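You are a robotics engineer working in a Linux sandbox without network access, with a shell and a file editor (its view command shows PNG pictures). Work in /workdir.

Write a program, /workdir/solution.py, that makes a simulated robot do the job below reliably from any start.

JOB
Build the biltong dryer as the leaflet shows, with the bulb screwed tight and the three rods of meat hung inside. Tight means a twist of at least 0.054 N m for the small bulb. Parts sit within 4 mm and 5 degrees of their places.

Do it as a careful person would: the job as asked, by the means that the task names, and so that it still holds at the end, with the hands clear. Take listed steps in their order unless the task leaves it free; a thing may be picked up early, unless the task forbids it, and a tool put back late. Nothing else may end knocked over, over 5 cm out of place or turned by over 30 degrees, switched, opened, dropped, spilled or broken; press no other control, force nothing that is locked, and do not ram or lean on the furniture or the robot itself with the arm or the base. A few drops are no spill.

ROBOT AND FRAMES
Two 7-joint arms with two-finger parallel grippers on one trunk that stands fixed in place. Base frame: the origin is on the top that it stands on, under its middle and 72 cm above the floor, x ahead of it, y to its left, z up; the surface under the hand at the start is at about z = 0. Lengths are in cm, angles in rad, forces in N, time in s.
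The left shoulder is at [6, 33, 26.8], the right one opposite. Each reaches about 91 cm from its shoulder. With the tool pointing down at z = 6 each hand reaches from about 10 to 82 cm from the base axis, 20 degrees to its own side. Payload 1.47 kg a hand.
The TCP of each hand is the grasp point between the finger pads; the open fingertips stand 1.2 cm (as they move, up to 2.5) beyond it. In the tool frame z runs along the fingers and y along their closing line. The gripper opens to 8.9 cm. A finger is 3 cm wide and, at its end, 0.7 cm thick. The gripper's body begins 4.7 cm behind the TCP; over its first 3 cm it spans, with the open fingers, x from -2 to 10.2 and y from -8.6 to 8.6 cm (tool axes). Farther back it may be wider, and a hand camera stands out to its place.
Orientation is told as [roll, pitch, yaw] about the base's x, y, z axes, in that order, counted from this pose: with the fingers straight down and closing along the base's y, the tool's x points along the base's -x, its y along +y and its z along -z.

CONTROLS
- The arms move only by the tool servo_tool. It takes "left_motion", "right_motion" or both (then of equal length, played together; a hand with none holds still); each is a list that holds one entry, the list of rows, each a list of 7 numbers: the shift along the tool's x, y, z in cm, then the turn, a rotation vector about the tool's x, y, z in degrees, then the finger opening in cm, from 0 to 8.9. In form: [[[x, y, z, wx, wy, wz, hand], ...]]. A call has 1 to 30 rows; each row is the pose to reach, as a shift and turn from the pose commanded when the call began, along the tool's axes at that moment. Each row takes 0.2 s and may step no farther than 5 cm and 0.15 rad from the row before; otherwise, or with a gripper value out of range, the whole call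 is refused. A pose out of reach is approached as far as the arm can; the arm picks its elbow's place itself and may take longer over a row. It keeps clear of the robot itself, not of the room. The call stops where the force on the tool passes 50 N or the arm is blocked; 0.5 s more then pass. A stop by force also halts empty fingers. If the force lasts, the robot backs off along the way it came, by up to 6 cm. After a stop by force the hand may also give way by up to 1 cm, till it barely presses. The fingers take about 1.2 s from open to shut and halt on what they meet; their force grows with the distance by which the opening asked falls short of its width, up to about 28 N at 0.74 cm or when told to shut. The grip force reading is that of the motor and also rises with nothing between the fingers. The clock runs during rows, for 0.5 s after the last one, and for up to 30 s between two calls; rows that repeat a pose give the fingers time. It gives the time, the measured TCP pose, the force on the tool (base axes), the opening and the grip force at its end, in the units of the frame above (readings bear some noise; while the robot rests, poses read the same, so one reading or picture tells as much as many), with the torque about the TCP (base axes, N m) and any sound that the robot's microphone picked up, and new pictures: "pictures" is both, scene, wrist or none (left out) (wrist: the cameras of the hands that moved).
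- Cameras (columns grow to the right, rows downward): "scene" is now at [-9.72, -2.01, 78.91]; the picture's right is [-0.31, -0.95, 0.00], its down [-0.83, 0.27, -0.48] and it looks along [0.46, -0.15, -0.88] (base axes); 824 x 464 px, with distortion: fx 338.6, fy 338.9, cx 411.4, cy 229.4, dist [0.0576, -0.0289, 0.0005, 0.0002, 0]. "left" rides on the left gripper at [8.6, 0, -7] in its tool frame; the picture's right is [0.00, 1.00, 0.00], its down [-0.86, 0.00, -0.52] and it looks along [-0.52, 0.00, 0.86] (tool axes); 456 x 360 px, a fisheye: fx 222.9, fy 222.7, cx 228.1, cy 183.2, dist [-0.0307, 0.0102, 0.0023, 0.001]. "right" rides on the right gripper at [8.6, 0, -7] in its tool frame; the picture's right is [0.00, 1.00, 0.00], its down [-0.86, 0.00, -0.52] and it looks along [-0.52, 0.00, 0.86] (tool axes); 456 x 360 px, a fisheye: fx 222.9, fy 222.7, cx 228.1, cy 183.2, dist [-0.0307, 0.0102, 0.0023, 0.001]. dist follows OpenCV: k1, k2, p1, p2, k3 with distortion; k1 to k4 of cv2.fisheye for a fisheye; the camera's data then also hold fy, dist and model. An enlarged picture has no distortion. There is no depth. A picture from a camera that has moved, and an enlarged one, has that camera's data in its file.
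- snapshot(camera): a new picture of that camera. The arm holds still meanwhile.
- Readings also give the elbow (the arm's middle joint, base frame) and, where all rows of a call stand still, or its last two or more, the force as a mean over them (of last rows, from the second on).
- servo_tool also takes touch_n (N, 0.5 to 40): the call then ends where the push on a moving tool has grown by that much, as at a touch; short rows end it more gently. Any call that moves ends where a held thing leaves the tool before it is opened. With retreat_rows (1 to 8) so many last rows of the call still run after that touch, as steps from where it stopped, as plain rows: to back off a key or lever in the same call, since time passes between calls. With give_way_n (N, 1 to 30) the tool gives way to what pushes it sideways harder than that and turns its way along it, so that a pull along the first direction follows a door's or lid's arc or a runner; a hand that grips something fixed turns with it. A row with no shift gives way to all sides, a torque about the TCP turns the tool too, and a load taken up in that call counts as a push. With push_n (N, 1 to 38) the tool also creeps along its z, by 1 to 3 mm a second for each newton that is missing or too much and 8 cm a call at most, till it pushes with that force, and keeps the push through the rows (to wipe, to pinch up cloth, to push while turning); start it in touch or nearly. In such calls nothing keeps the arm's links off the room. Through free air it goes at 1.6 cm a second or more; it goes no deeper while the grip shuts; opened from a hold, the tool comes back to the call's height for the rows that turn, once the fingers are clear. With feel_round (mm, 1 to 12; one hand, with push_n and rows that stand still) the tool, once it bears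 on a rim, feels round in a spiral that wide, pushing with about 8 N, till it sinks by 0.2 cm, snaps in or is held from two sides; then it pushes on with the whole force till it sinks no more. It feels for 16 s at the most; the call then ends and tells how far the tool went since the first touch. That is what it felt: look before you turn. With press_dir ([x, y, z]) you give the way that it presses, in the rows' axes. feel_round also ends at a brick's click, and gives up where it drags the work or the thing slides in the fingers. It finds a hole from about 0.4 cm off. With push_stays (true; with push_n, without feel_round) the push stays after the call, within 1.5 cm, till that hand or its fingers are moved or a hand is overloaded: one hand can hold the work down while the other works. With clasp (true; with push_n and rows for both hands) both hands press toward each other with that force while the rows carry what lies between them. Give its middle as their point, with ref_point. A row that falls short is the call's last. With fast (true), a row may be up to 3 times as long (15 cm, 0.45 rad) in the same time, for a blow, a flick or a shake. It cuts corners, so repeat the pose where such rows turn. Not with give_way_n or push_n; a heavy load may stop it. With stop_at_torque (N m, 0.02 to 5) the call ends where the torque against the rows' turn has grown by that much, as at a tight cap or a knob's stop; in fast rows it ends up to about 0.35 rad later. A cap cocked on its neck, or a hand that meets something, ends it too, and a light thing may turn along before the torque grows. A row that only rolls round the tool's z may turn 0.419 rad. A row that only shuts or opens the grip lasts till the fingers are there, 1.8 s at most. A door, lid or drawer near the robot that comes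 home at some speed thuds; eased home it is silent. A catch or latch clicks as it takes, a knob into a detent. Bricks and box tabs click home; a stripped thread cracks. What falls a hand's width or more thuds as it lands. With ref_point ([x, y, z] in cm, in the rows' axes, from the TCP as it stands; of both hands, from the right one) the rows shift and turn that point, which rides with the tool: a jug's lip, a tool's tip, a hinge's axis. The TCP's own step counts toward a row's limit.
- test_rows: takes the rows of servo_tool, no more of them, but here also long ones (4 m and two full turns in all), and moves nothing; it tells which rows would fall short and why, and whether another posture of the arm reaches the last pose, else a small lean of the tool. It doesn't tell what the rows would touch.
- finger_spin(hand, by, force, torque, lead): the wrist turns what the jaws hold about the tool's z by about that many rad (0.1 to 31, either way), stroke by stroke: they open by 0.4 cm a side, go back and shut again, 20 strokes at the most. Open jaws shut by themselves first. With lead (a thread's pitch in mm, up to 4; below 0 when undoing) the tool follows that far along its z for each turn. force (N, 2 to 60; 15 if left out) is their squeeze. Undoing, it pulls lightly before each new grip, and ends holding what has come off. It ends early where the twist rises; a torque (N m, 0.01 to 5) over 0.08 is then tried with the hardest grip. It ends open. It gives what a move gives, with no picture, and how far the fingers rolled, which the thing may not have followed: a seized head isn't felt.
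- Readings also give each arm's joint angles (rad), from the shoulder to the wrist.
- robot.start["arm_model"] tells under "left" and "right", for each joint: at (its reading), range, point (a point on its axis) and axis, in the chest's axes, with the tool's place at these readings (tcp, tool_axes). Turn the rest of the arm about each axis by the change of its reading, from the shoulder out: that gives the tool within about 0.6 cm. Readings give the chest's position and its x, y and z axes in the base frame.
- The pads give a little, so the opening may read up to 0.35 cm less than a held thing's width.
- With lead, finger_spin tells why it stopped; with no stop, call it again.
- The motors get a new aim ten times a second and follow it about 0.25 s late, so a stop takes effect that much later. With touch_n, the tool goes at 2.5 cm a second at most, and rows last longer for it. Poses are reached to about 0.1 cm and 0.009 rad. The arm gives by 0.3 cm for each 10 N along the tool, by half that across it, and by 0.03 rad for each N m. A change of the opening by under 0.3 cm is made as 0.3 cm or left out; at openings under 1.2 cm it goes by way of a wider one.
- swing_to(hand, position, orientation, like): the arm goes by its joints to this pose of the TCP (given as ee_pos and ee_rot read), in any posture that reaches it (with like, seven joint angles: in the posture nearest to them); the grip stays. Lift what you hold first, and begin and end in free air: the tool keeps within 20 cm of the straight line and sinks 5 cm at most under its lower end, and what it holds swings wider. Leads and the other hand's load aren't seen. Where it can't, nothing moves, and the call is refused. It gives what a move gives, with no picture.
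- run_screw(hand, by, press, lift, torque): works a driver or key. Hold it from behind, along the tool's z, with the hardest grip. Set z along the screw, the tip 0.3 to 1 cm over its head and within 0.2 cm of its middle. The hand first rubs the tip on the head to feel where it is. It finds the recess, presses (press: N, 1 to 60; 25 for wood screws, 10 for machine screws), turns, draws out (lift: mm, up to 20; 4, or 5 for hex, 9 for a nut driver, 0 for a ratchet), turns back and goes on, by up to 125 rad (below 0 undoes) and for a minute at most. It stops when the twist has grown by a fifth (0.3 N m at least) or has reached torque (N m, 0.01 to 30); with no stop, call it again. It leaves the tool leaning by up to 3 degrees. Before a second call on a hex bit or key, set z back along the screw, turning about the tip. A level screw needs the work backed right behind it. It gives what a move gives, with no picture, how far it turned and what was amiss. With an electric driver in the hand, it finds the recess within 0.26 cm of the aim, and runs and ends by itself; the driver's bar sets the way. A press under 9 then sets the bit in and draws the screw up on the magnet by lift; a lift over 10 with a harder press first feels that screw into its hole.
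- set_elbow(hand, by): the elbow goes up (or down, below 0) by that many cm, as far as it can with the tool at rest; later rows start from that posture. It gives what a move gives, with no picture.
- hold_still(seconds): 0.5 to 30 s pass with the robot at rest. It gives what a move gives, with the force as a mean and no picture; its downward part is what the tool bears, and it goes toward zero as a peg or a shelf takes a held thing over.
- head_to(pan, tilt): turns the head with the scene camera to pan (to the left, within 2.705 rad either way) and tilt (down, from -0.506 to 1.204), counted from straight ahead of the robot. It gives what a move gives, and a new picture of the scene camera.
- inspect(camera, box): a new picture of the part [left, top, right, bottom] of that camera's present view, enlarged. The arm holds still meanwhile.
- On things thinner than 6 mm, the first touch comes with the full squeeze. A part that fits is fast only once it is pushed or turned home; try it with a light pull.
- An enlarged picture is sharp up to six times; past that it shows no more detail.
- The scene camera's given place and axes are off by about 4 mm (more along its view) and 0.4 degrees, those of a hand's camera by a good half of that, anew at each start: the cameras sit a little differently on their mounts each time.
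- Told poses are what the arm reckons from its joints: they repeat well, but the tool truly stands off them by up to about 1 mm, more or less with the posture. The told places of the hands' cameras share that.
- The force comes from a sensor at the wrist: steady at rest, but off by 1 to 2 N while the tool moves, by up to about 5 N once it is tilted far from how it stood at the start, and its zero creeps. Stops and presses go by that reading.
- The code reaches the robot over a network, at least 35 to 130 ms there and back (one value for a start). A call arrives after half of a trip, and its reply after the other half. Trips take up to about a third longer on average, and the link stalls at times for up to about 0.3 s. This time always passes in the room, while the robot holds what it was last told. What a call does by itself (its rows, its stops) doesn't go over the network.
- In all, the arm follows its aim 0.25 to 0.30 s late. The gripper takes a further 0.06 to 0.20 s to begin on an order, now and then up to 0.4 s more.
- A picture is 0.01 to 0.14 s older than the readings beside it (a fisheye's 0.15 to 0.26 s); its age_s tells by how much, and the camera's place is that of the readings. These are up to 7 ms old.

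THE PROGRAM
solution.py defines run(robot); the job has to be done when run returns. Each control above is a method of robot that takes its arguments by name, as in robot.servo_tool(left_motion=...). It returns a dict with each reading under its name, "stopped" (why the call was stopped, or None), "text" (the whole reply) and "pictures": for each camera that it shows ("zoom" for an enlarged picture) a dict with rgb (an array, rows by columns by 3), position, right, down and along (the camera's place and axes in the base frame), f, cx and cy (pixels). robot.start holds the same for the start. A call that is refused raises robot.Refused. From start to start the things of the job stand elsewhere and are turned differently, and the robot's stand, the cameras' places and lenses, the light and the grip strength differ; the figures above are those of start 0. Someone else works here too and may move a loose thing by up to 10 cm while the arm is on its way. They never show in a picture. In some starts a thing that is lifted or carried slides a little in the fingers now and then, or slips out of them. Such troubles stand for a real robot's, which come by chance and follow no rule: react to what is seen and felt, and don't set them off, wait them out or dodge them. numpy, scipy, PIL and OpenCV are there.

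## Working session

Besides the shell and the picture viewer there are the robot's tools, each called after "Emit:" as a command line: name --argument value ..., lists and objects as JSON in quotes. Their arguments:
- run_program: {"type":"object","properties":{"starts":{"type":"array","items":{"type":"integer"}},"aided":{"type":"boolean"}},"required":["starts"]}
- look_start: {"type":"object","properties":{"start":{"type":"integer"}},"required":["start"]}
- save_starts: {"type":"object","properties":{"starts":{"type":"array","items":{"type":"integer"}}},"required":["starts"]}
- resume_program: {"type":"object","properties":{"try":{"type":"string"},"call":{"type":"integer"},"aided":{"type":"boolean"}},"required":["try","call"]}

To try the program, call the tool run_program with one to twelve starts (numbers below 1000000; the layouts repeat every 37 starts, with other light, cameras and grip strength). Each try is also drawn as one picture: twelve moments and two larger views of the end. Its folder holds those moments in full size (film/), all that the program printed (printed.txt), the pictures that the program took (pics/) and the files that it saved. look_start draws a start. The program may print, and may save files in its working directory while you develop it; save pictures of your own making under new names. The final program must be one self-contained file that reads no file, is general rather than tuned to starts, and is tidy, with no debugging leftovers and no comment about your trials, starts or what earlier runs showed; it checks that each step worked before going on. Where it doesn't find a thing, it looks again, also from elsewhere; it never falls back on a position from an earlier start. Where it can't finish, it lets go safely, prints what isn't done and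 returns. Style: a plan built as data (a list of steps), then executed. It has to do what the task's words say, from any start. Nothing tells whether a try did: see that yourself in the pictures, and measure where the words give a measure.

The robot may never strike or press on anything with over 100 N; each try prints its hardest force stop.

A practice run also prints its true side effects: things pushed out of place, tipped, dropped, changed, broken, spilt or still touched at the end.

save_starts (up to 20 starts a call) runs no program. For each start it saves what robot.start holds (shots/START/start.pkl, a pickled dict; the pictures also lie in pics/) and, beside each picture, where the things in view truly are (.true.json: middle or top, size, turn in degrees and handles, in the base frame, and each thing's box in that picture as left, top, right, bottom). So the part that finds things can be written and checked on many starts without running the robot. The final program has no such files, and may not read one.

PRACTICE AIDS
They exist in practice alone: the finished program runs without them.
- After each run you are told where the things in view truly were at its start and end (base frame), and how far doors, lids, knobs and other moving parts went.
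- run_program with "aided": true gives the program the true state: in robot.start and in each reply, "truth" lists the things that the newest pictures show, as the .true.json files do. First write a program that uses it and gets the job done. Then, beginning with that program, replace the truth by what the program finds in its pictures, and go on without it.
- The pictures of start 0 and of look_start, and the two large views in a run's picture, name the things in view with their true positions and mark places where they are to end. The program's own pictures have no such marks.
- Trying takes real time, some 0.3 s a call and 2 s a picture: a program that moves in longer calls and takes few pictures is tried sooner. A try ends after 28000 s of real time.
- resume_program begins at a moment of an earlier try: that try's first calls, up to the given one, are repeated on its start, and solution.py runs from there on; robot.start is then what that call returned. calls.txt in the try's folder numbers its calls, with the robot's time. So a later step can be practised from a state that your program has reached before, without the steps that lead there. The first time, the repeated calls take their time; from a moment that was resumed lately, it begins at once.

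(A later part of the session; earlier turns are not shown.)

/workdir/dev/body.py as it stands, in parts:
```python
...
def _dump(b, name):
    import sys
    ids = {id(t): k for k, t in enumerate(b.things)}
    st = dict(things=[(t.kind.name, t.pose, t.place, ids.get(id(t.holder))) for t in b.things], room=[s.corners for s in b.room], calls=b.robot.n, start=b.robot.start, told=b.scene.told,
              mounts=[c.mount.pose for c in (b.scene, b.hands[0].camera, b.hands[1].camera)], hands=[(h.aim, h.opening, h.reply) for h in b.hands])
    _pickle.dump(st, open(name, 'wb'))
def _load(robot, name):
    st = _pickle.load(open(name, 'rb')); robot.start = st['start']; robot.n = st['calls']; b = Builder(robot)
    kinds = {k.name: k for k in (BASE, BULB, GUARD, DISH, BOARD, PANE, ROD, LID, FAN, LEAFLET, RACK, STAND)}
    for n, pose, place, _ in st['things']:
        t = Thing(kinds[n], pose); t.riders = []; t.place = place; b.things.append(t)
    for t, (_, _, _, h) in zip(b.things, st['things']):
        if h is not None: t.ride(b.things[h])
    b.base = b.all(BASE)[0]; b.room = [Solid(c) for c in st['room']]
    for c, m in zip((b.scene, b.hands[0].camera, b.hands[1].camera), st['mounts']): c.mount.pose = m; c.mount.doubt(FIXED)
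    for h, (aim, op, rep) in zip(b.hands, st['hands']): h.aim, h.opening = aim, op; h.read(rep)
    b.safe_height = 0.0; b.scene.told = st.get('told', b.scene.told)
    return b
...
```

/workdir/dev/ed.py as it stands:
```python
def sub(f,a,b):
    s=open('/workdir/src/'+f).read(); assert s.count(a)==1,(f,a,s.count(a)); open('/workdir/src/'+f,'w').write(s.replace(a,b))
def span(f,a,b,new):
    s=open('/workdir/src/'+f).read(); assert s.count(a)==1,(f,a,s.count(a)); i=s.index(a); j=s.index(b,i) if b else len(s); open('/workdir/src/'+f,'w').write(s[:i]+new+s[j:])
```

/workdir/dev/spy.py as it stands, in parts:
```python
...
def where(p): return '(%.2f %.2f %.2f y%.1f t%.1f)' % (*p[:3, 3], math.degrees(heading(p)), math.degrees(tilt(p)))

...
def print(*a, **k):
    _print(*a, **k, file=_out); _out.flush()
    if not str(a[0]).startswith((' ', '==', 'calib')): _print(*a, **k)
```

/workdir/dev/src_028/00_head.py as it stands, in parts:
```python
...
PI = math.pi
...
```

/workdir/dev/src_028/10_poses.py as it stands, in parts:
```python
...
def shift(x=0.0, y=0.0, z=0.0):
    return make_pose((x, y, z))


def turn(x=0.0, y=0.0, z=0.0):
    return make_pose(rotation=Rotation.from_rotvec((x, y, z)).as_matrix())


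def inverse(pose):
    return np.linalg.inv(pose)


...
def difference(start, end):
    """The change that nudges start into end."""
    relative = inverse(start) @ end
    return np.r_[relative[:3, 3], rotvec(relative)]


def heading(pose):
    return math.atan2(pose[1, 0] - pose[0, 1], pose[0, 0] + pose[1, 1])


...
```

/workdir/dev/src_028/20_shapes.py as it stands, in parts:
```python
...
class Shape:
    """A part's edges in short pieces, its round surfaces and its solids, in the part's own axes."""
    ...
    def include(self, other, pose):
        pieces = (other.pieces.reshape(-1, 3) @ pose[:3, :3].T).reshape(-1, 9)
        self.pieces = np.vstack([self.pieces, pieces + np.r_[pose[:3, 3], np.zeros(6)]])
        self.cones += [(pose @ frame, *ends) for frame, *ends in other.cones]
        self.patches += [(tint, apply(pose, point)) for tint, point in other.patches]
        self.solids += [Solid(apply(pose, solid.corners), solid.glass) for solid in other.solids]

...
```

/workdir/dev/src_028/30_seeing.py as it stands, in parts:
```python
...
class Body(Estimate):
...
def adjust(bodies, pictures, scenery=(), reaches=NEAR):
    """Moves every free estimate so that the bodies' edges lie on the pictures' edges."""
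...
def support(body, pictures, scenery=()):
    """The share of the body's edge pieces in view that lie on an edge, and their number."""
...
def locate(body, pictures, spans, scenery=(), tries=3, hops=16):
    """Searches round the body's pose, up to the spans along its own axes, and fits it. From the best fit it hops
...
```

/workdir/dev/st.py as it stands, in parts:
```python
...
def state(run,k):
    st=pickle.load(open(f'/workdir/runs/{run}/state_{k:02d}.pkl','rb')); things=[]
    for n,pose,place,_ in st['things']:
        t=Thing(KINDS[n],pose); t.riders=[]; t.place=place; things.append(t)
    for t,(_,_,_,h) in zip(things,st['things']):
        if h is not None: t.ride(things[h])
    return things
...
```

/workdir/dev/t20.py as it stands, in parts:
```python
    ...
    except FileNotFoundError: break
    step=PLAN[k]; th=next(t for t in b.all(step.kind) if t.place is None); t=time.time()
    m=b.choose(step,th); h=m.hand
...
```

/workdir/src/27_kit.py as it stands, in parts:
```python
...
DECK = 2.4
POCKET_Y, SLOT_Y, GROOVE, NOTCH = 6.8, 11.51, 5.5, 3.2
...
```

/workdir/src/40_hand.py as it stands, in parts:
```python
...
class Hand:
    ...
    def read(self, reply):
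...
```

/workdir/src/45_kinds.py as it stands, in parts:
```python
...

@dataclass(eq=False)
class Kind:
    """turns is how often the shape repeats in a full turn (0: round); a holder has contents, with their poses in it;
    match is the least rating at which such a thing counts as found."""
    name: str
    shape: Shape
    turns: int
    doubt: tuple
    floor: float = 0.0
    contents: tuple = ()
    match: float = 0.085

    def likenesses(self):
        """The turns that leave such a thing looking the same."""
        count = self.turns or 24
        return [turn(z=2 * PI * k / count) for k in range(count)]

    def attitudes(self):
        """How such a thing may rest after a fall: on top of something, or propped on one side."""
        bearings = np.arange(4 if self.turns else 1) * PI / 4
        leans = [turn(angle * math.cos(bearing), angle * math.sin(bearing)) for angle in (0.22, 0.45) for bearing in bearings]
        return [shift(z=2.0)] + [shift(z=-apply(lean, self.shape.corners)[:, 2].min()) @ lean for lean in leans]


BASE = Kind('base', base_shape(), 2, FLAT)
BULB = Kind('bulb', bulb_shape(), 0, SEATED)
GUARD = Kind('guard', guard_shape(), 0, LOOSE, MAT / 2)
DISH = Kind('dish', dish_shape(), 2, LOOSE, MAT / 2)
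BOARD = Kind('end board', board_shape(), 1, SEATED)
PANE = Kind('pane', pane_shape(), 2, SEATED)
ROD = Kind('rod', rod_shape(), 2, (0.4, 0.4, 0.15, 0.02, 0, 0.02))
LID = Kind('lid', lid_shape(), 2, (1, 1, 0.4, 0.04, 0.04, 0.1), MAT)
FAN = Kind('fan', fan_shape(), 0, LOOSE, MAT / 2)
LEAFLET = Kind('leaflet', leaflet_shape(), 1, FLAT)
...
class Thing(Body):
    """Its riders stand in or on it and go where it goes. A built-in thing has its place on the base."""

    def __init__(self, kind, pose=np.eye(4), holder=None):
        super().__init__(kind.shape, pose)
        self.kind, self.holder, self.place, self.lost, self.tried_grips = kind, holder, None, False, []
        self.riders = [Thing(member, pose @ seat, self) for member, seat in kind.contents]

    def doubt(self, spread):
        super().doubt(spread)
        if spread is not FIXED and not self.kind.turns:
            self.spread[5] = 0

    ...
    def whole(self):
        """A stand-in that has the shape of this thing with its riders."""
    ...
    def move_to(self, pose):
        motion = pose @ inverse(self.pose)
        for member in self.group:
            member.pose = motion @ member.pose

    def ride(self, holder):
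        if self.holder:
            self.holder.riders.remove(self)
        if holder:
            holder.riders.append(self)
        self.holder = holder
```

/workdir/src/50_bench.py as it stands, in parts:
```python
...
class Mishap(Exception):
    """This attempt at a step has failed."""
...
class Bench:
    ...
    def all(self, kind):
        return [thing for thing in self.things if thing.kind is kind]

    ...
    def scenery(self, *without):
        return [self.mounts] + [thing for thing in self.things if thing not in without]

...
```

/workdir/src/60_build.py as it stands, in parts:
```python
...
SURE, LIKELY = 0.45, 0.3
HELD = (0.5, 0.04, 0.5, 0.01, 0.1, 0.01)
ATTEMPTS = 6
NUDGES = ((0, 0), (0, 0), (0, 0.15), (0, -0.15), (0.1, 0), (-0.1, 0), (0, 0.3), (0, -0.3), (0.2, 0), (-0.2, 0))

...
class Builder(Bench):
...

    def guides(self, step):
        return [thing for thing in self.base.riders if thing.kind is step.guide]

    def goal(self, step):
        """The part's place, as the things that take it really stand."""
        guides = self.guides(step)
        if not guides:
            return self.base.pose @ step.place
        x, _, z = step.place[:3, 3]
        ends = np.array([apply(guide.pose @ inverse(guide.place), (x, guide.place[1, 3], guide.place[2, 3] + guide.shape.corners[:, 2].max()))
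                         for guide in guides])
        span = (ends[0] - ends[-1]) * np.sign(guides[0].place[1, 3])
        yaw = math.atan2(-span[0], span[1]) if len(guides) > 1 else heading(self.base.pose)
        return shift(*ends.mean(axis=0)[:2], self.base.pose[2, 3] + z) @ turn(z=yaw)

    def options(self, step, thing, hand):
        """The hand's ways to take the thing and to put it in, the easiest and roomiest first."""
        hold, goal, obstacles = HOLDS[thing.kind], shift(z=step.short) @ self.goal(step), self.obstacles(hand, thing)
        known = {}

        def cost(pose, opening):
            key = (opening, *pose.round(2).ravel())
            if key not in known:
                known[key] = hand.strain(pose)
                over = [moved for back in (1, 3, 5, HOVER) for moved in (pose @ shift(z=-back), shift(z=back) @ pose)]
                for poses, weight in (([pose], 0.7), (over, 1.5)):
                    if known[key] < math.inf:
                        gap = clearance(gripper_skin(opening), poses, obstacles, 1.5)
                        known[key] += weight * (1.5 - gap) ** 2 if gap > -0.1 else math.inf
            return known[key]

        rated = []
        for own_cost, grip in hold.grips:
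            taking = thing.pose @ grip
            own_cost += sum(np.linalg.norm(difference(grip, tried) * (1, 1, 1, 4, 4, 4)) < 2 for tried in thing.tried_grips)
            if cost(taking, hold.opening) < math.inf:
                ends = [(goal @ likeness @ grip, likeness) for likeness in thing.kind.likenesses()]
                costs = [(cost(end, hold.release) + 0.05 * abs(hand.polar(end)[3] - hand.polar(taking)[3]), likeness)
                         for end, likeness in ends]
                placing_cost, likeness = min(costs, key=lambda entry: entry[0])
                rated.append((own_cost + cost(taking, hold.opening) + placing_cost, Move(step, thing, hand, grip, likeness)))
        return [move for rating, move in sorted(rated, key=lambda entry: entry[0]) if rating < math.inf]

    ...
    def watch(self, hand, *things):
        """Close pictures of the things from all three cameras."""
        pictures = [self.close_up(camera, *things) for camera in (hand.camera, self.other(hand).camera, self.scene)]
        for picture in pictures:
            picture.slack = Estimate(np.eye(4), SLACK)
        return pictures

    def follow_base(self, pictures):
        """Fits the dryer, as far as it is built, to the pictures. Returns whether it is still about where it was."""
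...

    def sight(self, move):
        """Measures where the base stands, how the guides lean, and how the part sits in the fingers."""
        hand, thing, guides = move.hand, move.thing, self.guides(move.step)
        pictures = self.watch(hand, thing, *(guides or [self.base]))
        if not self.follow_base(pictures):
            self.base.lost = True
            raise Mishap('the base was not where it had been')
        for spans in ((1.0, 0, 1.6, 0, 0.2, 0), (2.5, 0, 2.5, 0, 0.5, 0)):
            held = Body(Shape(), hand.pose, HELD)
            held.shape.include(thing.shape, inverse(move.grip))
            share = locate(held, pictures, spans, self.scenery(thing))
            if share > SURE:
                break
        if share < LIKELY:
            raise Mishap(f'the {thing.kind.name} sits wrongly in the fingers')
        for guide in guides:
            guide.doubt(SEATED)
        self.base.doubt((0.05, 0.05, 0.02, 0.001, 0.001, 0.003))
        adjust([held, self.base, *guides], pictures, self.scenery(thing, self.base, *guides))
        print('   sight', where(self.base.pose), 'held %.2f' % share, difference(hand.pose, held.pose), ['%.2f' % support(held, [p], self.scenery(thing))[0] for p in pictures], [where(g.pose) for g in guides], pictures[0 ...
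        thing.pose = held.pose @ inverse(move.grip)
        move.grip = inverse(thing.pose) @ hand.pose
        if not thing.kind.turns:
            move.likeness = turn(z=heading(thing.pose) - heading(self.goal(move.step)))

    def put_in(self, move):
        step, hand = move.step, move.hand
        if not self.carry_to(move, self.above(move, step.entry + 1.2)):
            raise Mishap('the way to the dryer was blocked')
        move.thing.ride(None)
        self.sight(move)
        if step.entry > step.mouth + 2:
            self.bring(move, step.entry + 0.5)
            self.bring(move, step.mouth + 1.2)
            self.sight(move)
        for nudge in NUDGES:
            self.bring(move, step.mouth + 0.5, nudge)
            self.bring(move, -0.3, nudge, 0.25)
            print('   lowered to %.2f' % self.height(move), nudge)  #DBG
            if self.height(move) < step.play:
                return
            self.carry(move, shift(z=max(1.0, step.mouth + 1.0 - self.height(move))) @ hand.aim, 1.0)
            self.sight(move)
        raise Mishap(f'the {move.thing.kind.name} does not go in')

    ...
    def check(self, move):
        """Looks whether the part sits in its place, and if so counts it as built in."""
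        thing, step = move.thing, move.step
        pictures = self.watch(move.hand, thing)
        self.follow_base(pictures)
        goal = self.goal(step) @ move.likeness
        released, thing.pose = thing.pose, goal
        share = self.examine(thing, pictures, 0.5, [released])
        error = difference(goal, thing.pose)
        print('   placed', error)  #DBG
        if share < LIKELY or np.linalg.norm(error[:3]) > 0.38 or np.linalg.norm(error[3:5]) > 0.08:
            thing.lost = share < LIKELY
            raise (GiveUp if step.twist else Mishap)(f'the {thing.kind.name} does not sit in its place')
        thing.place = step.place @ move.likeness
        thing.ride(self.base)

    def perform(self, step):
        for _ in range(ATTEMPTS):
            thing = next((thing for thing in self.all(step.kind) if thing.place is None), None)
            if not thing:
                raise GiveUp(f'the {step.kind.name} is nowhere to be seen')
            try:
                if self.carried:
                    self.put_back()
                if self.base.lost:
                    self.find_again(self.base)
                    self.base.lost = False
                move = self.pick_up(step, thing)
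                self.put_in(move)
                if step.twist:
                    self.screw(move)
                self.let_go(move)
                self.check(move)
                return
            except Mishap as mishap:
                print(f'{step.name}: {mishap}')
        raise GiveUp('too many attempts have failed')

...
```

```bash
cd /workdir && python3 - <<'E'
exec(open('dev/ed.py').read())
span('60_build.py',"    def guides(self, step):","    def options(",'''    def goal(self, step):
        """The part's place, as the thing that takes it really stands."""
        return self.all(step.host)[0].pose @ step.place

''')
span('60_build.py',"    def sight(self, move):","    def put_in(",'''    def sight(self, move):
        """Measures where the dryer stands and how the part sits in the fingers."""
        hand, thing = move.hand, move.thing
        pictures = self.watch(hand, thing, *self.base.group)
        if not self.follow_base(pictures):
            self.base.lost = True
            raise Mishap('the base was not where it had been')
        for spans in ((1.0, 0, 1.6, 0, 0.2, 0), (2.5, 0, 2.5, 0, 0.5, 0)):
            held = Body(Shape(), hand.pose, HELD)
            held.shape.include(thing.shape, inverse(move.grip))
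            share = locate(held, pictures, spans, self.scenery(thing))
            if share > SURE:
                break
        if share < LIKELY:
            raise Mishap(f'the {thing.kind.name} sits wrongly in the fingers')
        dryer = self.base.whole()
        dryer.doubt(STEADY)
        adjust([held, dryer], pictures, self.scenery(thing, *self.base.group))
        self.base.move_to(dryer.pose)
        print('   sight', where(self.base.pose), 'held %.2f' % share, difference(hand.pose, held.pose), ['%.2f' % support(held, [p], self.scenery(thing))[0] for p in pictures], pictures[0].number)  #DBG
        thing.pose = held.pose @ inverse(move.grip)
        move.grip = inverse(thing.pose) @ hand.pose
        if not thing.kind.turns:
            move.likeness = turn(z=heading(thing.pose) - heading(self.goal(move.step)))

''')
sub('60_build.py',"HELD = (0.5, 0.04, 0.5, 0.01, 0.1, 0.01)\n","HELD = (0.5, 0.04, 0.5, 0.01, 0.1, 0.01)\nSTEADY = (0.05, 0.05, 0.02, 0.001, 0.001, 0.003)\n")
sub('60_build.py',"np.linalg.norm(error[:3]) > 0.38 or np.linalg.norm(error[3:5]) > 0.08:","np.linalg.norm(error[:3]) > 0.38 or error[2] > 0.26 or np.linalg.norm(error[3:5]) > 0.04:")
sub('60_build.py',"""        thing.place = step.place @ move.likeness
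        thing.ride(self.base)""","""        if step.snug:
            thing.pose = goal
        thing.built = True
        thing.ride(self.base)""")
sub('60_build.py',"if thing.place is None), None)","if not thing.built), None)")
sub('45_kinds.py',"self.kind, self.holder, self.place, self.lost, self.tried_grips = kind, holder, None, False, []","self.kind, self.holder, self.built, self.lost, self.tried_grips = kind, holder, False, False, []")
sub('45_kinds.py',"go where it goes. A built-in thing has its place on the base.","go where it goes.")
span('55_plan.py',"@dataclass\nclass Step:",None,'''@dataclass
class Step:
    """place is the part's pose on its host. Counted from there, the part comes among others at the height entry, meets
    what takes it at the height mouth, and is in below the height play. A snug part has less room there than can be
    seen; short is where the fingers must stop; twist is in N m."""
    name: str
    kind: Kind
    place: np.ndarray
    entry: float
    mouth: float
    play: float = 0.5
    host: Kind = BASE
    snug: bool = False
    short: float = 0.0
    twist: float = 0.0


PLAN = [
    Step('screw in the bulb', BULB, shift(z=3.1), 1.3, 1.3, 1.05, twist=0.08),
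    Step('set the guard over the bulb', GUARD, shift(z=DECK), 5.8, 0.6, 0.25),
    Step('set the left dish in its pocket', DISH, shift(0, POCKET_Y, 1.0), 1.4, 1.4, 1.05, short=0.45),
    Step('set the right dish in its pocket', DISH, shift(0, -POCKET_Y, 1.0), 1.4, 1.4, 1.05, short=0.45),
    Step('stand the right end board in its slot', BOARD, shift(0, -SLOT_Y, 1.05) @ turn(z=-PI / 2), 3.0, 1.4, snug=True),
    Step('stand the left end board in its slot', BOARD, shift(0, SLOT_Y, 1.05) @ turn(z=PI / 2), 3.0, 1.4, snug=True),
    Step('slide the far pane down its grooves', PANE, shift(GROOVE, 0, DECK), 13.4, 13.4, snug=True),
    Step('slide the near pane down its grooves', PANE, shift(-GROOVE, 0, DECK), 13.4, 13.4, snug=True),
    Step('hang the far rod in its notches', ROD, shift(NOTCH, 0, 5.2), 10.6, 1.4),
    Step('hang the near rod in its notches', ROD, shift(-NOTCH, 0, 5.2), 10.6, 1.4),
    Step('hang the middle rod in its notches', ROD, shift(0, 0, 5.2), 10.6, 1.4),
    Step('put on the lid', LID, shift(z=15.1), 0.8, 0.8, 0.33),
    Step('set the fan in the collar', FAN, shift(z=1.85), 1.35, 1.35, 0.7, host=LID),
]
''')
E
sed -i 's/t.pose, t.place, ids/t.pose, t.built, ids/; s/t.riders = \[\]; t.place = place;/t.riders = []; t.built = place is not None and place is not False;/' dev/body.py
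sed -i 's/t.place=place;/t.built=place is not None and place is not False;/' dev/st.py; sed -i 's/if t.place is None/if not t.built/' dev/t20.py; grep -n "\.place\b" src/*.py | cut -c1-150; dev/z.sh 0 13; python3 dev/t20.py 028_start27 | cut -c1-80; rm -rf dev/src_029; cp -r src dev/src_029
```

```text
src/60_build.py:48:        return self.all(step.host)[0].pose @ step.place
028_start27 0 bulb left 0.4s coming 38 top 36 going 21 bottom max 6.7 maxstep 3.
028_start27 1 guard left 0.8s coming 39 top 17 going 27 bottom max 16.4 maxstep 
028_start27 2 dish left 0.4s coming 28 top 17 going 22 bottom max 6.6 maxstep 3.
028_start27 3 dish left 0.6s coming 40 top 14 going 42 bottom max 12.4 maxstep 3
028_start27 4 end board left 0.4s coming 21 top 23 going 29 bottom max 16.7 maxs
028_start27 5 end board left 0.3s coming 22 top 24 going 24 bottom max 16.7 maxs
028_start27 6 pane left 0.3s coming 18 top 24 going 22 bottom max 18.6 maxstep 3
028_start27 7 pane left 0.2s coming 18 top 24 going 22 bottom max 18.6 maxstep 3
028_start27 8 rod right 0.4s coming 30 top 36 going 20 bottom max 17.6 maxstep 3
028_start27 9 rod right 0.3s coming 31 top 25 going 34 bottom max 19.9 maxstep 4
028_start27 10 rod right 0.3s coming 20 top 25 going 25 bottom max 17.6 maxstep 
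028_start27 11 lid right 1.0s coming 36 top 25 going 35 bottom max 18.8 maxstep 
028_start27 12 fan left 0.9s coming 35 top 36 going 22 bottom max 20.5 maxstep 3
```

Emit:
run_program --starts '[48,49,50,51,52,53,54,55,56,57,58,59]'

```text
start 48: the program ran to its end; ended at 917 s after 453 calls; force stops 0; side effects: none; picture: runs/029_start48/film.png
truly, at the start (base frame, cm): dryer base middle [31.0, -13.5, 2.2], turned -90.0 degrees; bulb guard middle [32.6, 4.6, 3.3], turned 174.0 degrees; drip dish middle [24.3, 34.7, 2.0], turned -54.0 degrees; end board middle [48.1, 23.0, 8.1], turned 180.0 degrees; window pane middle [39.5, 23.0, 7.4], turned -90.0 degrees; drip dish middle [26.8, 20.3, 2.0], turned -172.0 degrees; end board middle [52.7, 23.0, 8.1], turned 180.0 degrees; window pane middle [43.7, 23.0, 7.4], turned -90.0 degrees; rod of biltong middle [43.5, -50.0, 8.6], turned -90.0 degrees; rod of biltong middle [47.7, -50.0, 8.6], turned -90.0 degrees; rod of biltong middle [51.9, -50.0, 8.6], turned -90.0 degrees; dryer lid middle [26.3, -56.5, 2.3], turned 133.0 degrees; round fan middle [6.9, 22.4, 1.5], turned 86.0 degrees; small bulb middle [34.1, 19.0, 3.3], turned -90.0 degrees; biltong dryer leaflet middle [53.5, -13.5, 13.3], turned -90.0 degrees; panel rack middle [38.5, 23.0, 1.6], turned -90.0 degrees
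truly, at the end (base frame, cm): dryer base middle [31.0, -13.4, 2.2], turned -90.0 degrees; bulb guard middle [31.1, -13.4, 5.7], turned 159.0 degrees; drip dish middle [31.3, -20.3, 2.3], turned -90.0 degrees; end board middle [31.1, -24.9, 8.4], turned 90.0 degrees; drip dish middle [31.2, -6.6, 2.3], turned -90.0 degrees; end board middle [31.1, -1.9, 8.4], turned -90.0 degrees; window pane middle [25.6, -13.4, 9.1], turned -90.0 degrees; rod of biltong middle [27.9, -13.4, 10.2], turned 90.0 degrees; dryer lid middle [31.1, -13.4, 16.6], turned -90.0 degrees; round fan middle [31.2, -13.5, 18.3], turned 117.0 degrees; rod stand middle [38.3, -50.0, 7.1], turned -90.0 degrees; panel rack middle [38.4, 23.0, 1.6], turned -90.0 degrees
set the guard over the bulb: the guard was not where it had been

start 49: the program ran to its end; ended at 876 s after 436 calls; force stops 0; side effects: none; picture: runs/029_start49/film.png
truly, at the start (base frame, cm): dryer base middle [26.0, -8.5, 2.2], turned -90.0 degrees; bulb guard middle [28.7, 17.5, 4.0], turned -91.0 degrees; drip dish middle [26.8, 45.5, 1.7], turned 175.0 degrees; end board middle [43.6, 28.3, 8.1], turned 179.0 degrees; window pane middle [35.0, 28.4, 7.4], turned -91.0 degrees; drip dish middle [22.8, 30.6, 2.0], turned -91.0 degrees; end board middle [48.2, 28.3, 8.1], turned 179.0 degrees; window pane middle [39.2, 28.4, 7.4], turned -91.0 degrees; rod of biltong middle [36.1, -48.5, 8.6], turned -87.0 degrees; rod of biltong middle [40.3, -48.3, 8.6], turned -87.0 degrees; rod of biltong middle [44.5, -48.1, 8.6], turned -87.0 degrees; dryer lid middle [15.1, -53.7, 2.3], turned 157.0 degrees; round fan middle [16.4, 21.6, 1.9], turned -157.0 degrees; small bulb middle [29.6, 24.5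, 3.3], turned -91.0 degrees; biltong dryer leaflet middle [49.9, -8.5, 13.3], turned -89.0 degrees; panel rack middle [34.0, 28.5, 1.6], turned -91.0 degrees
truly, at the end (base frame, cm): dryer base middle [26.0, -8.4, 2.2], turned -90.0 degrees; drip dish middle [26.3, -15.3, 2.3], turned 90.0 degrees; end board middle [26.2, -20.0, 8.4], turned 90.0 degrees; drip dish middle [26.2, -1.6, 2.3], turned -90.0 degrees; end board middle [26.1, 3.0, 8.4], turned -90.0 degrees; window pane middle [20.6, -8.6, 9.1], turned -90.0 degrees; rod of biltong middle [22.9, -8.4, 10.2], turned 90.0 degrees; dryer lid middle [26.2, -8.5, 16.6], turned -90.0 degrees; round fan middle [26.1, -8.5, 18.3], turned -157.0 degrees; rod stand middle [30.9, -48.7, 7.1], turned -87.0 degrees; panel rack middle [34.0, 28.5, 1.6], turned -91.0 degrees

start 50: the program ran to its end; ended at 938 s after 464 calls; force stops 0; side effects: none; picture: runs/029_start50/film.png
truly, at the start (base frame, cm): dryer base middle [31.0, -13.5, 2.2], turned -90.0 degrees; bulb guard middle [32.9, 5.8, 3.3], turned 10.0 degrees; drip dish middle [21.2, 36.8, 1.9], turned -154.0 degrees; end board middle [47.9, 24.5, 8.1], turned 179.0 degrees; window pane middle [39.3, 24.6, 7.4], turned -91.0 degrees; drip dish middle [27.1, 26.7, 2.0], turned -91.0 degrees; end board middle [52.5, 24.5, 8.1], turned 179.0 degrees; window pane middle [43.5, 24.6, 7.4], turned -91.0 degrees; rod of biltong middle [44.1, -51.1, 8.6], turned -91.0 degrees; rod of biltong middle [48.3, -51.2, 8.6], turned -91.0 degrees; rod of biltong middle [52.5, -51.3, 8.6], turned -91.0 degrees; dryer lid middle [28.3, -60.2, 2.2], turned 91.0 degrees; round fan middle [34.1, 39.4, 2.0], turned 94.0 degrees; small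 bulb middle [33.8, 20.7, 3.3], turned -91.0 degrees; biltong dryer leaflet middle [55.9, -12.3, 13.3], turned -88.0 degrees; panel rack middle [38.3, 24.6, 1.6], turned -91.0 degrees
truly, at the end (base frame, cm): dryer base middle [30.9, -13.2, 2.2], turned -92.0 degrees; bulb guard middle [31.0, -13.3, 5.7], turned -8.0 degrees; drip dish middle [30.8, -20.0, 2.3], turned 87.0 degrees; end board middle [30.5, -24.7, 8.4], turned 88.0 degrees; drip dish middle [31.4, -6.5, 2.3], turned -92.0 degrees; end board middle [31.5, -1.8, 8.4], turned -92.0 degrees; window pane middle [25.5, -13.0, 9.1], turned -92.0 degrees; rod of biltong middle [27.6, -13.1, 10.2], turned 87.0 degrees; dryer lid middle [31.1, -13.2, 16.6], turned -92.0 degrees; round fan middle [31.1, -13.2, 18.3], turned 31.0 degrees; rod stand middle [39.0, -51.0, 7.1], turned -91.0 degrees; panel rack middle [38.2, 24.6, 1.6], turned -91.0 degrees
set the right dish in its pocket: the dish was not where it had been

start 51: the program ran to its end; ended at 893 s after 430 calls; force stops 0; side effects: none; picture: runs/029_start51/film.png
truly, at the start (base frame, cm): dryer base middle [31.1, 6.5, 2.2], turned -90.0 degrees; bulb guard middle [34.2, 32.9, 4.0], turned -90.0 degrees; end board middle [49.0, 43.9, 8.1], turned -180.0 degrees; window pane middle [40.4, 43.9, 7.4], turned -90.0 degrees; drip dish middle [31.8, 58.9, 1.8], turned 99.0 degrees; end board middle [53.6, 43.9, 8.1], turned -180.0 degrees; window pane middle [44.6, 43.9, 7.4], turned -90.0 degrees; rod of biltong middle [53.7, -31.5, 8.6], turned -94.0 degrees; rod of biltong middle [57.9, -31.8, 8.6], turned -94.0 degrees; rod of biltong middle [62.1, -32.1, 8.6], turned -94.0 degrees; dryer lid middle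 [33.2, -34.6, 2.2], turned -103.0 degrees; round fan middle [26.4, 36.8, 2.2], turned -90.0 degrees; small bulb middle [35.0, 39.9, 3.3], turned -90.0 degrees; biltong dryer leaflet middle [53.5, 6.5, 13.3], turned -90.0 degrees; panel rack middle [39.4, 43.9, 1.6], turned -90.0 degrees; rod stand middle [48.7, -31.2, 7.1], turned -94.0 degrees
truly, at the end (base frame, cm): dryer base middle [31.0, 6.6, 2.2], turned -90.0 degrees; bulb guard middle [31.2, 6.6, 5.7], turned -135.0 degrees; drip dish middle [31.2, 13.4, 2.3], turned -90.0 degrees; end board middle [31.1, -4.9, 8.4], turned 90.0 degrees; drip dish middle [31.2, -0.3, 2.3], turned 90.0 degrees; end board middle [31.2, 18.1, 8.4], turned -90.0 degrees; window pane middle [25.6, 6.5, 9.1], turned -90.0 degrees; rod of biltong middle [27.9, 6.7, 10.2], turned 90.0 degrees; dryer lid middle [31.1, 6.6, 16.6], turned -90.0 degrees; round fan middle [31.1, 6.6, 18.3], turned -150.0 degrees; panel rack middle [39.3, 43.9, 1.6], turned -90.0 degrees; rod stand middle [48.5, -31.2, 7.1], turned -94.0 degrees

start 52: the program ran to its end; ended at 974 s after 468 calls; force stops 0; side effects: none; picture: runs/029_start52/film.png
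truly, at the start (base frame, cm): dryer base middle [31.1, -3.5, 2.2], turned -90.0 degrees; bulb guard middle [36.4, 16.4, 3.6], turned 87.0 degrees; drip dish middle [36.2, 52.2, 1.3], turned 94.0 degrees; end board middle [48.1, 33.0, 8.1], turned 180.0 degrees; window pane middle [39.5, 33.0, 7.4], turned -90.0 degrees; drip dish middle [17.8, 42.3, 1.7], turned 95.0 degrees; end board middle [52.7, 33.0, 8.1], turned 180.0 degrees; window pane middle [43.7, 33.0, 7.4], turned -90.0 degrees; rod of biltong middle [48.5, -42.8, 8.6], turned -95.0 degrees; rod of biltong middle [52.7, -43.1, 8.6], turned -95.0 degrees; rod of biltong middle [56.8, -43.5, 8.6], turned -95.0 degrees; dryer lid middle [35.7, -48.4, 2.3], turned -97.0 degrees; round fan middle [25.5, 26.0, 2.2], turned -90.0 degrees; small bulb middle [34.1, 29.0, 3.3], turned -90.0 degrees; biltong dryer leaflet middle [54.9, -4.3, 13.3], turned -90.0 degrees; panel rack middle [38.5, 33.0, 1.6], turned -90.0 degrees
truly, at the end (base frame, cm): dryer base middle [30.9, -3.3, 2.2], turned -90.0 degrees; bulb guard middle [31.1, -3.2, 5.7], turned 57.0 degrees; drip dish middle [31.1, -10.2, 2.3], turned 89.0 degrees; end board middle [31.0, -14.8, 8.4], turned 90.0 degrees; drip dish middle [31.1, 3.6, 2.3], turned 90.0 degrees; end board middle [31.1, 8.2, 8.4], turned -90.0 degrees; window pane middle [25.5, -3.2, 9.1], turned -90.0 degrees; rod of biltong middle [27.8, -3.3, 10.2], turned 90.0 degrees; dryer lid middle [31.1, -3.2, 16.6], turned -90.0 degrees; round fan middle [31.1, -3.2, 18.3], turned -165.0 degrees; rod stand middle [43.4, -42.3, 7.1], turned -95.0 degrees; panel rack middle [38.5, 33.0, 1.6], turned -90.0 degrees
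set the right dish in its pocket: the dish was not where it had been

start 53: the program ran to its end; ended at 904 s after 448 calls; force stops 0; side effects: none; picture: runs/029_start53/film.png
truly, at the start (base frame, cm): dryer base middle [31.1, -8.5, 2.2], turned -90.0 degrees; bulb guard middle [33.3, 37.1, 4.0], turned -91.0 degrees; drip dish middle [30.4, 46.1, 1.3], turned 108.0 degrees; end board middle [48.1, 28.0, 8.1], turned -180.0 degrees; window pane middle [39.5, 28.0, 7.4], turned -90.0 degrees; drip dish middle [26.6, 24.8, 2.0], turned -96.0 degrees; end board middle [52.7, 28.0, 8.1], turned 180.0 degrees; window pane middle [43.7, 28.0, 7.4], turned -90.0 degrees; rod of biltong middle [42.5, -46.1, 8.6], turned -90.0 degrees; rod of biltong middle [46.7, -46.1, 8.6], turned -90.0 degrees; rod of biltong middle [50.9, -46.1, 8.6], turned -90.0 degrees; dryer lid middle [29.1, -51.8, 2.3], turned -109.0 degrees; round fan middle [6.1, 18.9, 1.5], turned -134.0 degrees; small bulb middle [34.1, 24.0, 3.3], turned -90.0 degrees; panel rack middle [38.5, 28.0, 1.6], turned -90.0 degrees; biltong dryer leaflet middle [55.4, -9.4, 13.3], turned -91.0 degrees
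truly, at the end (base frame, cm): dryer base middle [31.0, -8.3, 2.2], turned -91.0 degrees; bulb guard middle [31.1, -8.3, 5.7], turned -167.0 degrees; drip dish middle [31.0, -15.2, 2.3], turned -91.0 degrees; end board middle [30.9, -19.8, 8.4], turned 89.0 degrees; drip dish middle [31.3, -1.6, 2.3], turned 88.0 degrees; end board middle [31.4, 3.1, 8.4], turned -91.0 degrees; window pane middle [25.6, -8.3, 9.1], turned -91.0 degrees; rod of biltong middle [27.9, -8.2, 10.2], turned 89.0 degrees; dryer lid middle [31.2, -8.4, 16.6], turned -91.0 degrees; round fan middle [31.2, -8.4, 18.3], turned -105.0 degrees; rod stand middle [37.3, -46.1, 7.1], turned -90.0 degrees; panel rack middle [38.4, 28.0, 1.6], turned -90.0 degrees

start 54: the program ran to its end; ended at 974 s after 463 calls; force stops 0; side effects: none; picture: runs/029_start54/film.png
truly, at the start (base frame, cm): dryer base middle [26.1, 1.5, 2.2], turned -90.0 degrees; bulb guard middle [57.9, 33.3, 3.3], turned -127.0 degrees; drip dish middle [9.3, 50.9, 1.3], turned -146.0 degrees; end board middle [44.3, 38.3, 8.1], turned -180.0 degrees; window pane middle [35.7, 38.2, 7.4], turned -90.0 degrees; drip dish middle [23.5, 40.1, 2.0], turned -90.0 degrees; end board middle [48.9, 38.3, 8.1], turned -180.0 degrees; window pane middle [39.9, 38.2, 7.4], turned -90.0 degrees; rod of biltong middle [42.6, -39.4, 8.6], turned -103.0 degrees; rod of biltong middle [46.7, -40.3, 8.6], turned -103.0 degrees; rod of biltong middle [50.8, -41.3, 8.6], turned -103.0 degrees; dryer lid middle [29.7, -36.5, 2.3], turned -103.0 degrees; round fan middle [30.0, 58.6, 1.5], turned 104.0 degrees; small bulb middle [30.3, 34.1, 3.3], turned -90.0 degrees; biltong dryer leaflet middle [48.5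, 1.5, 13.3], turned -90.0 degrees; panel rack middle [34.7, 38.2, 1.6], turned -90.0 degrees
truly, at the end (base frame, cm): dryer base middle [26.1, 1.5, 2.2], turned -90.0 degrees; bulb guard middle [26.3, 1.6, 5.7], turned 173.0 degrees; drip dish middle [26.4, -5.2, 2.3], turned 90.0 degrees; end board middle [26.3, -10.0, 8.4], turned 90.0 degrees; drip dish middle [26.3, 8.3, 2.3], turned 90.0 degrees; end board middle [26.3, 13.0, 8.4], turned -90.0 degrees; window pane middle [20.7, 1.5, 9.1], turned -90.0 degrees; rod of biltong middle [23.0, 1.5, 10.2], turned 90.0 degrees; dryer lid middle [26.3, 1.5, 16.6], turned -90.0 degrees; round fan middle [26.4, 1.6, 18.3], turned -1.0 degrees; rod stand middle [37.4, -38.2, 7.1], turned -103.0 degrees; panel rack middle [34.6, 38.2, 1.6], turned -90.0 degrees
set the left dish in its pocket: the dish was not where it had been

start 55: the program ran to its end; ended at 955 s after 459 calls; force stops 0; side effects: none; picture: runs/029_start55/film.png
truly, at the start (base frame, cm): dryer base middle [27.5, 11.4, 2.2], turned -90.0 degrees; bulb guard middle [30.9, 30.8, 3.3], turned 111.0 degrees; drip dish middle [24.5, 62.8, 1.9], turned 155.0 degrees; end board middle [43.1, 48.0, 8.1], turned 180.0 degrees; window pane middle [34.5, 48.0, 7.4], turned -90.0 degrees; drip dish middle [19.6, 41.3, 2.0], turned -173.0 degrees; end board middle [47.7, 48.0, 8.1], turned 180.0 degrees; window pane middle [38.7, 48.0, 7.4], turned -90.0 degrees; rod of biltong middle [41.4, -27.3, 8.6], turned -90.0 degrees; rod of biltong middle [45.6, -27.3, 8.6], turned -90.0 degrees; rod of biltong middle [49.8, -27.2, 8.6], turned -90.0 degrees; dryer lid middle [28.2, -27.4, 2.3], turned -90.0 degrees; round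 fan middle [6.3, 56.3, 1.5], turned 143.0 degrees; small bulb middle [29.1, 44.0, 3.3], turned -90.0 degrees; biltong dryer leaflet middle [51.4, 10.4, 13.3], turned -98.0 degrees; rod stand middle [36.4, -27.3, 7.1], turned -90.0 degrees
truly, at the end (base frame, cm): dryer base middle [27.6, 11.4, 2.2], turned -90.0 degrees; bulb guard middle [27.8, 11.4, 5.7], turned 67.0 degrees; drip dish middle [27.8, 18.1, 2.3], turned 90.0 degrees; end board middle [27.9, -0.1, 8.4], turned 90.0 degrees; drip dish middle [27.9, 4.7, 2.3], turned 90.0 degrees; end board middle [27.7, 22.9, 8.4], turned -90.0 degrees; window pane middle [22.2, 11.3, 9.1], turned -90.0 degrees; rod of biltong middle [24.5, 11.4, 10.2], turned 91.0 degrees; dryer lid middle [27.8, 11.4, 16.6], turned -90.0 degrees; round fan middle [27.8, 11.3, 18.3], turned 4.0 degrees; rod stand middle [36.3, -27.3, 7.1], turned -89.0 degrees; panel rack middle [33.5, 48.0, 1.6], turned -90.0 degrees
hang the far rod in its notches: the hand was stopped on its way

start 56: the program ran to its end; ended at 874 s after 424 calls; force stops 0; side effects: none; picture: runs/029_start56/film.png
truly, at the start (base frame, cm): dryer base middle [31.0, -13.5, 2.2], turned -90.0 degrees; bulb guard middle [33.3, 13.1, 4.0], turned -91.0 degrees; drip dish middle [30.3, 39.8, 1.8], turned -134.0 degrees; end board middle [48.3, 23.9, 8.1], turned 179.0 degrees; window pane middle [39.7, 24.0, 7.4], turned -91.0 degrees; drip dish middle [10.6, 20.2, 1.3], turned 8.0 degrees; end board middle [52.9, 23.8, 8.1], turned 179.0 degrees; window pane middle [43.9, 24.0, 7.4], turned -91.0 degrees; rod of biltong middle [43.5, -50.0, 8.6], turned -90.0 degrees; rod of biltong middle [47.7, -50.0, 8.6], turned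 -90.0 degrees; rod of biltong middle [51.9, -50.0, 8.6], turned -90.0 degrees; dryer lid middle [28.3, -57.3, 2.3], turned -112.0 degrees; round fan middle [6.7, 10.5, 1.5], turned -169.0 degrees; small bulb middle [34.3, 20.1, 3.3], turned -91.0 degrees; panel rack middle [38.7, 24.0, 1.6], turned -91.0 degrees; biltong dryer leaflet middle [54.1, -13.3, 13.3], turned -91.0 degrees
truly, at the end (base frame, cm): dryer base middle [31.0, -13.5, 2.2], turned -90.0 degrees; bulb guard middle [31.2, -13.5, 5.7], turned -121.0 degrees; drip dish middle [31.2, -6.7, 2.3], turned -90.0 degrees; end board middle [31.2, -25.0, 8.4], turned 90.0 degrees; drip dish middle [31.3, -20.4, 2.3], turned -90.0 degrees; end board middle [31.2, -2.0, 8.4], turned -90.0 degrees; window pane middle [25.7, -13.6, 9.1], turned -90.0 degrees; rod of biltong middle [28.1, -13.5, 10.2], turned 90.0 degrees; dryer lid middle [31.3, -13.5, 16.6], turned -90.0 degrees; round fan middle [31.3, -13.6, 18.3], turned -153.0 degrees; rod stand middle [38.4, -50.0, 7.1], turned -90.0 degrees; panel rack middle [38.7, 24.1, 1.6], turned -91.0 degrees

start 57: the program ran to its end; ended at 887 s after 435 calls; force stops 0; side effects: none; picture: runs/029_start57/film.png
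truly, at the start (base frame, cm): dryer base middle [31.0, -3.5, 2.2], turned -90.0 degrees; bulb guard middle [61.2, 29.1, 3.3], turned -50.0 degrees; drip dish middle [20.3, 49.6, 1.7], turned 179.0 degrees; end board middle [48.1, 33.0, 8.1], turned 180.0 degrees; window pane middle [39.5, 33.0, 7.4], turned -90.0 degrees; drip dish middle [27.3, 35.0, 2.0], turned -90.0 degrees; end board middle [52.7, 33.0, 8.1], turned 180.0 degrees; window pane middle [43.7, 33.0, 7.4], turned -90.0 degrees; rod of biltong middle [48.6, -44.0, 8.6], turned -98.0 degrees; rod of biltong middle [52.7, -44.7, 8.6], turned -98.0 degrees; rod of biltong middle [56.9, -45.3, 8.6], turned -98.0 degrees; dryer lid middle [38.7, -46.6, 2.3], turned -99.0 degrees; round fan middle [17.3, 26.9, 1.5], turned -13.0 degrees; small bulb middle [34.1, 29.0, 3.3], turned -90.0 degrees; biltong dryer leaflet middle [53.8, -3.4, 13.3], turned -90.0 degrees; panel rack middle [38.5, 33.0, 1.6], turned -90.0 degrees
truly, at the end (base frame, cm): dryer base middle [31.1, -3.4, 2.2], turned -90.0 degrees; bulb guard middle [31.2, -3.4, 5.7], turned -101.0 degrees; drip dish middle [31.2, -10.2, 2.3], turned 90.0 degrees; end board middle [31.3, -14.9, 8.4], turned 90.0 degrees; drip dish middle [31.2, 3.4, 2.3], turned -90.0 degrees; end board middle [31.3, 8.1, 8.4], turned -90.0 degrees; window pane middle [25.8, -3.5, 9.1], turned -90.0 degrees; rod of biltong middle [28.1, -3.4, 10.2], turned 90.0 degrees; dryer lid middle [31.3, -3.4, 16.6], turned -90.0 degrees; round fan middle [31.3, -3.5, 18.3], turned -40.0 degrees; panel rack middle [38.5, 33.0, 1.6], turned -90.0 degrees; rod stand middle [43.5, -43.3, 7.1], turned -98.0 degrees

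start 58: the program ran to its end; ended at 903 s after 432 calls; force stops 0; side effects: none; picture: runs/029_start58/film.png
truly, at the start (base frame, cm): dryer base middle [31.0, -13.5, 2.2], turned -90.0 degrees; bulb guard middle [29.6, 17.0, 4.0], turned 2.0 degrees; drip dish middle [23.6, 38.7, 1.8], turned -107.0 degrees; end board middle [49.1, 23.9, 8.1], turned -179.0 degrees; window pane middle [40.5, 23.8, 7.4], turned -89.0 degrees; drip dish middle [28.3, 25.6, 2.0], turned -89.0 degrees; end board middle [53.7, 24.0, 8.1], turned -179.0 degrees; window pane middle [44.7, 23.8, 7.4], turned -89.0 degrees; rod of biltong middle [42.7, -52.7, 8.6], turned -87.0 degrees; rod of biltong middle [46.9, -52.4, 8.6], turned -87.0 degrees; rod of biltong middle [51.1, -52.2, 8.6], turned -87.0 degrees; dryer lid middle [21.8, -56.6, 2.3], turned -164.0 degrees; round fan middle [7.4, 20.3, 1.5], turned 130.0 degrees; small bulb middle [35.2, 19.7, 3.3], turned -89.0 degrees; panel rack middle [39.5, 23.8, 1.6], turned -89.0 degrees; biltong dryer leaflet middle [54.4, -14.4, 13.3], turned -91.0 degrees
truly, at the end (base frame, cm): dryer base middle [31.0, -13.5, 2.2], turned -90.0 degrees; bulb guard middle [31.2, -13.5, 5.7], turned -25.0 degrees; drip dish middle [31.2, -20.3, 2.3], turned 90.0 degrees; end board middle [31.2, -25.0, 8.4], turned 90.0 degrees; drip dish middle [31.2, -6.8, 2.3], turned -90.0 degrees; end board middle [31.3, -2.0, 8.4], turned -90.0 degrees; window pane middle [25.8, -13.6, 9.1], turned -90.0 degrees; rod of biltong middle [28.1, -13.6, 10.2], turned 90.0 degrees; dryer lid middle [31.3, -13.6, 16.6], turned -90.0 degrees; round fan middle [31.4, -13.6, 18.3], turned 161.0 degrees; rod stand middle [37.6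, -52.9, 7.1], turned -87.0 degrees; panel rack middle [39.4, 23.8, 1.6], turned -89.0 degrees

start 59: the program ran to its end; ended at 899 s after 444 calls; force stops 0; side effects: none; picture: runs/029_start59/film.png
truly, at the start (base frame, cm): dryer base middle [31.0, -13.5, 2.2], turned -90.0 degrees; bulb guard middle [6.1, 19.8, 3.3], turned -5.0 degrees; drip dish middle [30.3, 33.6, 2.0], turned -114.0 degrees; end board middle [48.1, 23.0, 8.1], turned 180.0 degrees; window pane middle [39.5, 23.0, 7.4], turned -90.0 degrees; drip dish middle [18.4, 34.3, 1.7], turned 36.0 degrees; end board middle [52.7, 23.0, 8.1], turned 180.0 degrees; window pane middle [43.7, 23.0, 7.4], turned -90.0 degrees; rod of biltong middle [43.1, -50.8, 8.6], turned -92.0 degrees; rod of biltong middle [47.3, -50.9, 8.6], turned -92.0 degrees; rod of biltong middle [51.5, -51.1, 8.6], turned -92.0 degrees; dryer lid middle [23.3, -57.2, 2.1], turned 144.0 degrees; round fan middle [26.8, 21.3, 2.2], turned -76.0 degrees; small bulb middle [34.1, 19.0, 3.3], turned -90.0 degrees; biltong dryer leaflet middle [53.5, -13.5, 13.3], turned -90.0 degrees; panel rack middle [38.5, 23.0, 1.6], turned -90.0 degrees
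truly, at the end (base frame, cm): dryer base middle [31.0, -13.5, 2.2], turned -90.0 degrees; bulb guard middle [31.1, -13.5, 5.7], turned 25.0 degrees; drip dish middle [31.1, -6.7, 2.3], turned -90.0 degrees; end board middle [31.2, -25.0, 8.4], turned 90.0 degrees; drip dish middle [31.0, -20.2, 2.3], turned -89.0 degrees; end board middle [31.1, -2.0, 8.4], turned -90.0 degrees; window pane middle [25.6, -13.5, 9.1], turned -90.0 degrees; rod of biltong middle [28.0, -13.5, 10.2], turned 90.0 degrees; dryer lid middle [31.2, -13.5, 16.6], turned -90.0 degrees; round fan middle [31.2, -13.6, 18.3], turned -135.0 degrees; rod stand middle [38.0, -50.6, 7.1], turned -92.0 degrees; panel rack middle [38.5, 23.0, 1.6], turned -90.0 degrees
```

```bash
cd /workdir && python3 dev/sum.py 029 2>&1 | head -150
```

```text
start48 survey nr0 tnp0 calls45 | 1:FAIL1,ex0.29
start49 survey nr0 tnp0 calls45 | 3:ex0.51 7:low×2
start50 survey nr0 tnp0 calls45 | 2:err0.27/0.02 3:FAIL1,ex0.51,near0.35 4:low×2
start51 survey nr0 tnp0 calls47 | 
start52 survey nr0 tnp0 calls48 | 3:FAIL1,ex0.46,near0.10 5:low×3
start53 survey nr0 tnp0 calls42 | 5:low×2 6:low×2 7:low×2
start54 survey nr0 tnp0 calls47 | 2:FAIL1,ex0.46,near0.01
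start55 survey nr0 tnp0 calls48 | 6:low×2 8:TS1,TNP1
start56 survey nr0 tnp0 calls46 | 
start57 survey nr0 tnp0 calls48 | 5:low×2
start58 survey nr0 tnp0 calls46 | 0:ex0.44,held0.49 7:low×2
start59 survey nr0 tnp0 calls49 | 5:low×2
```

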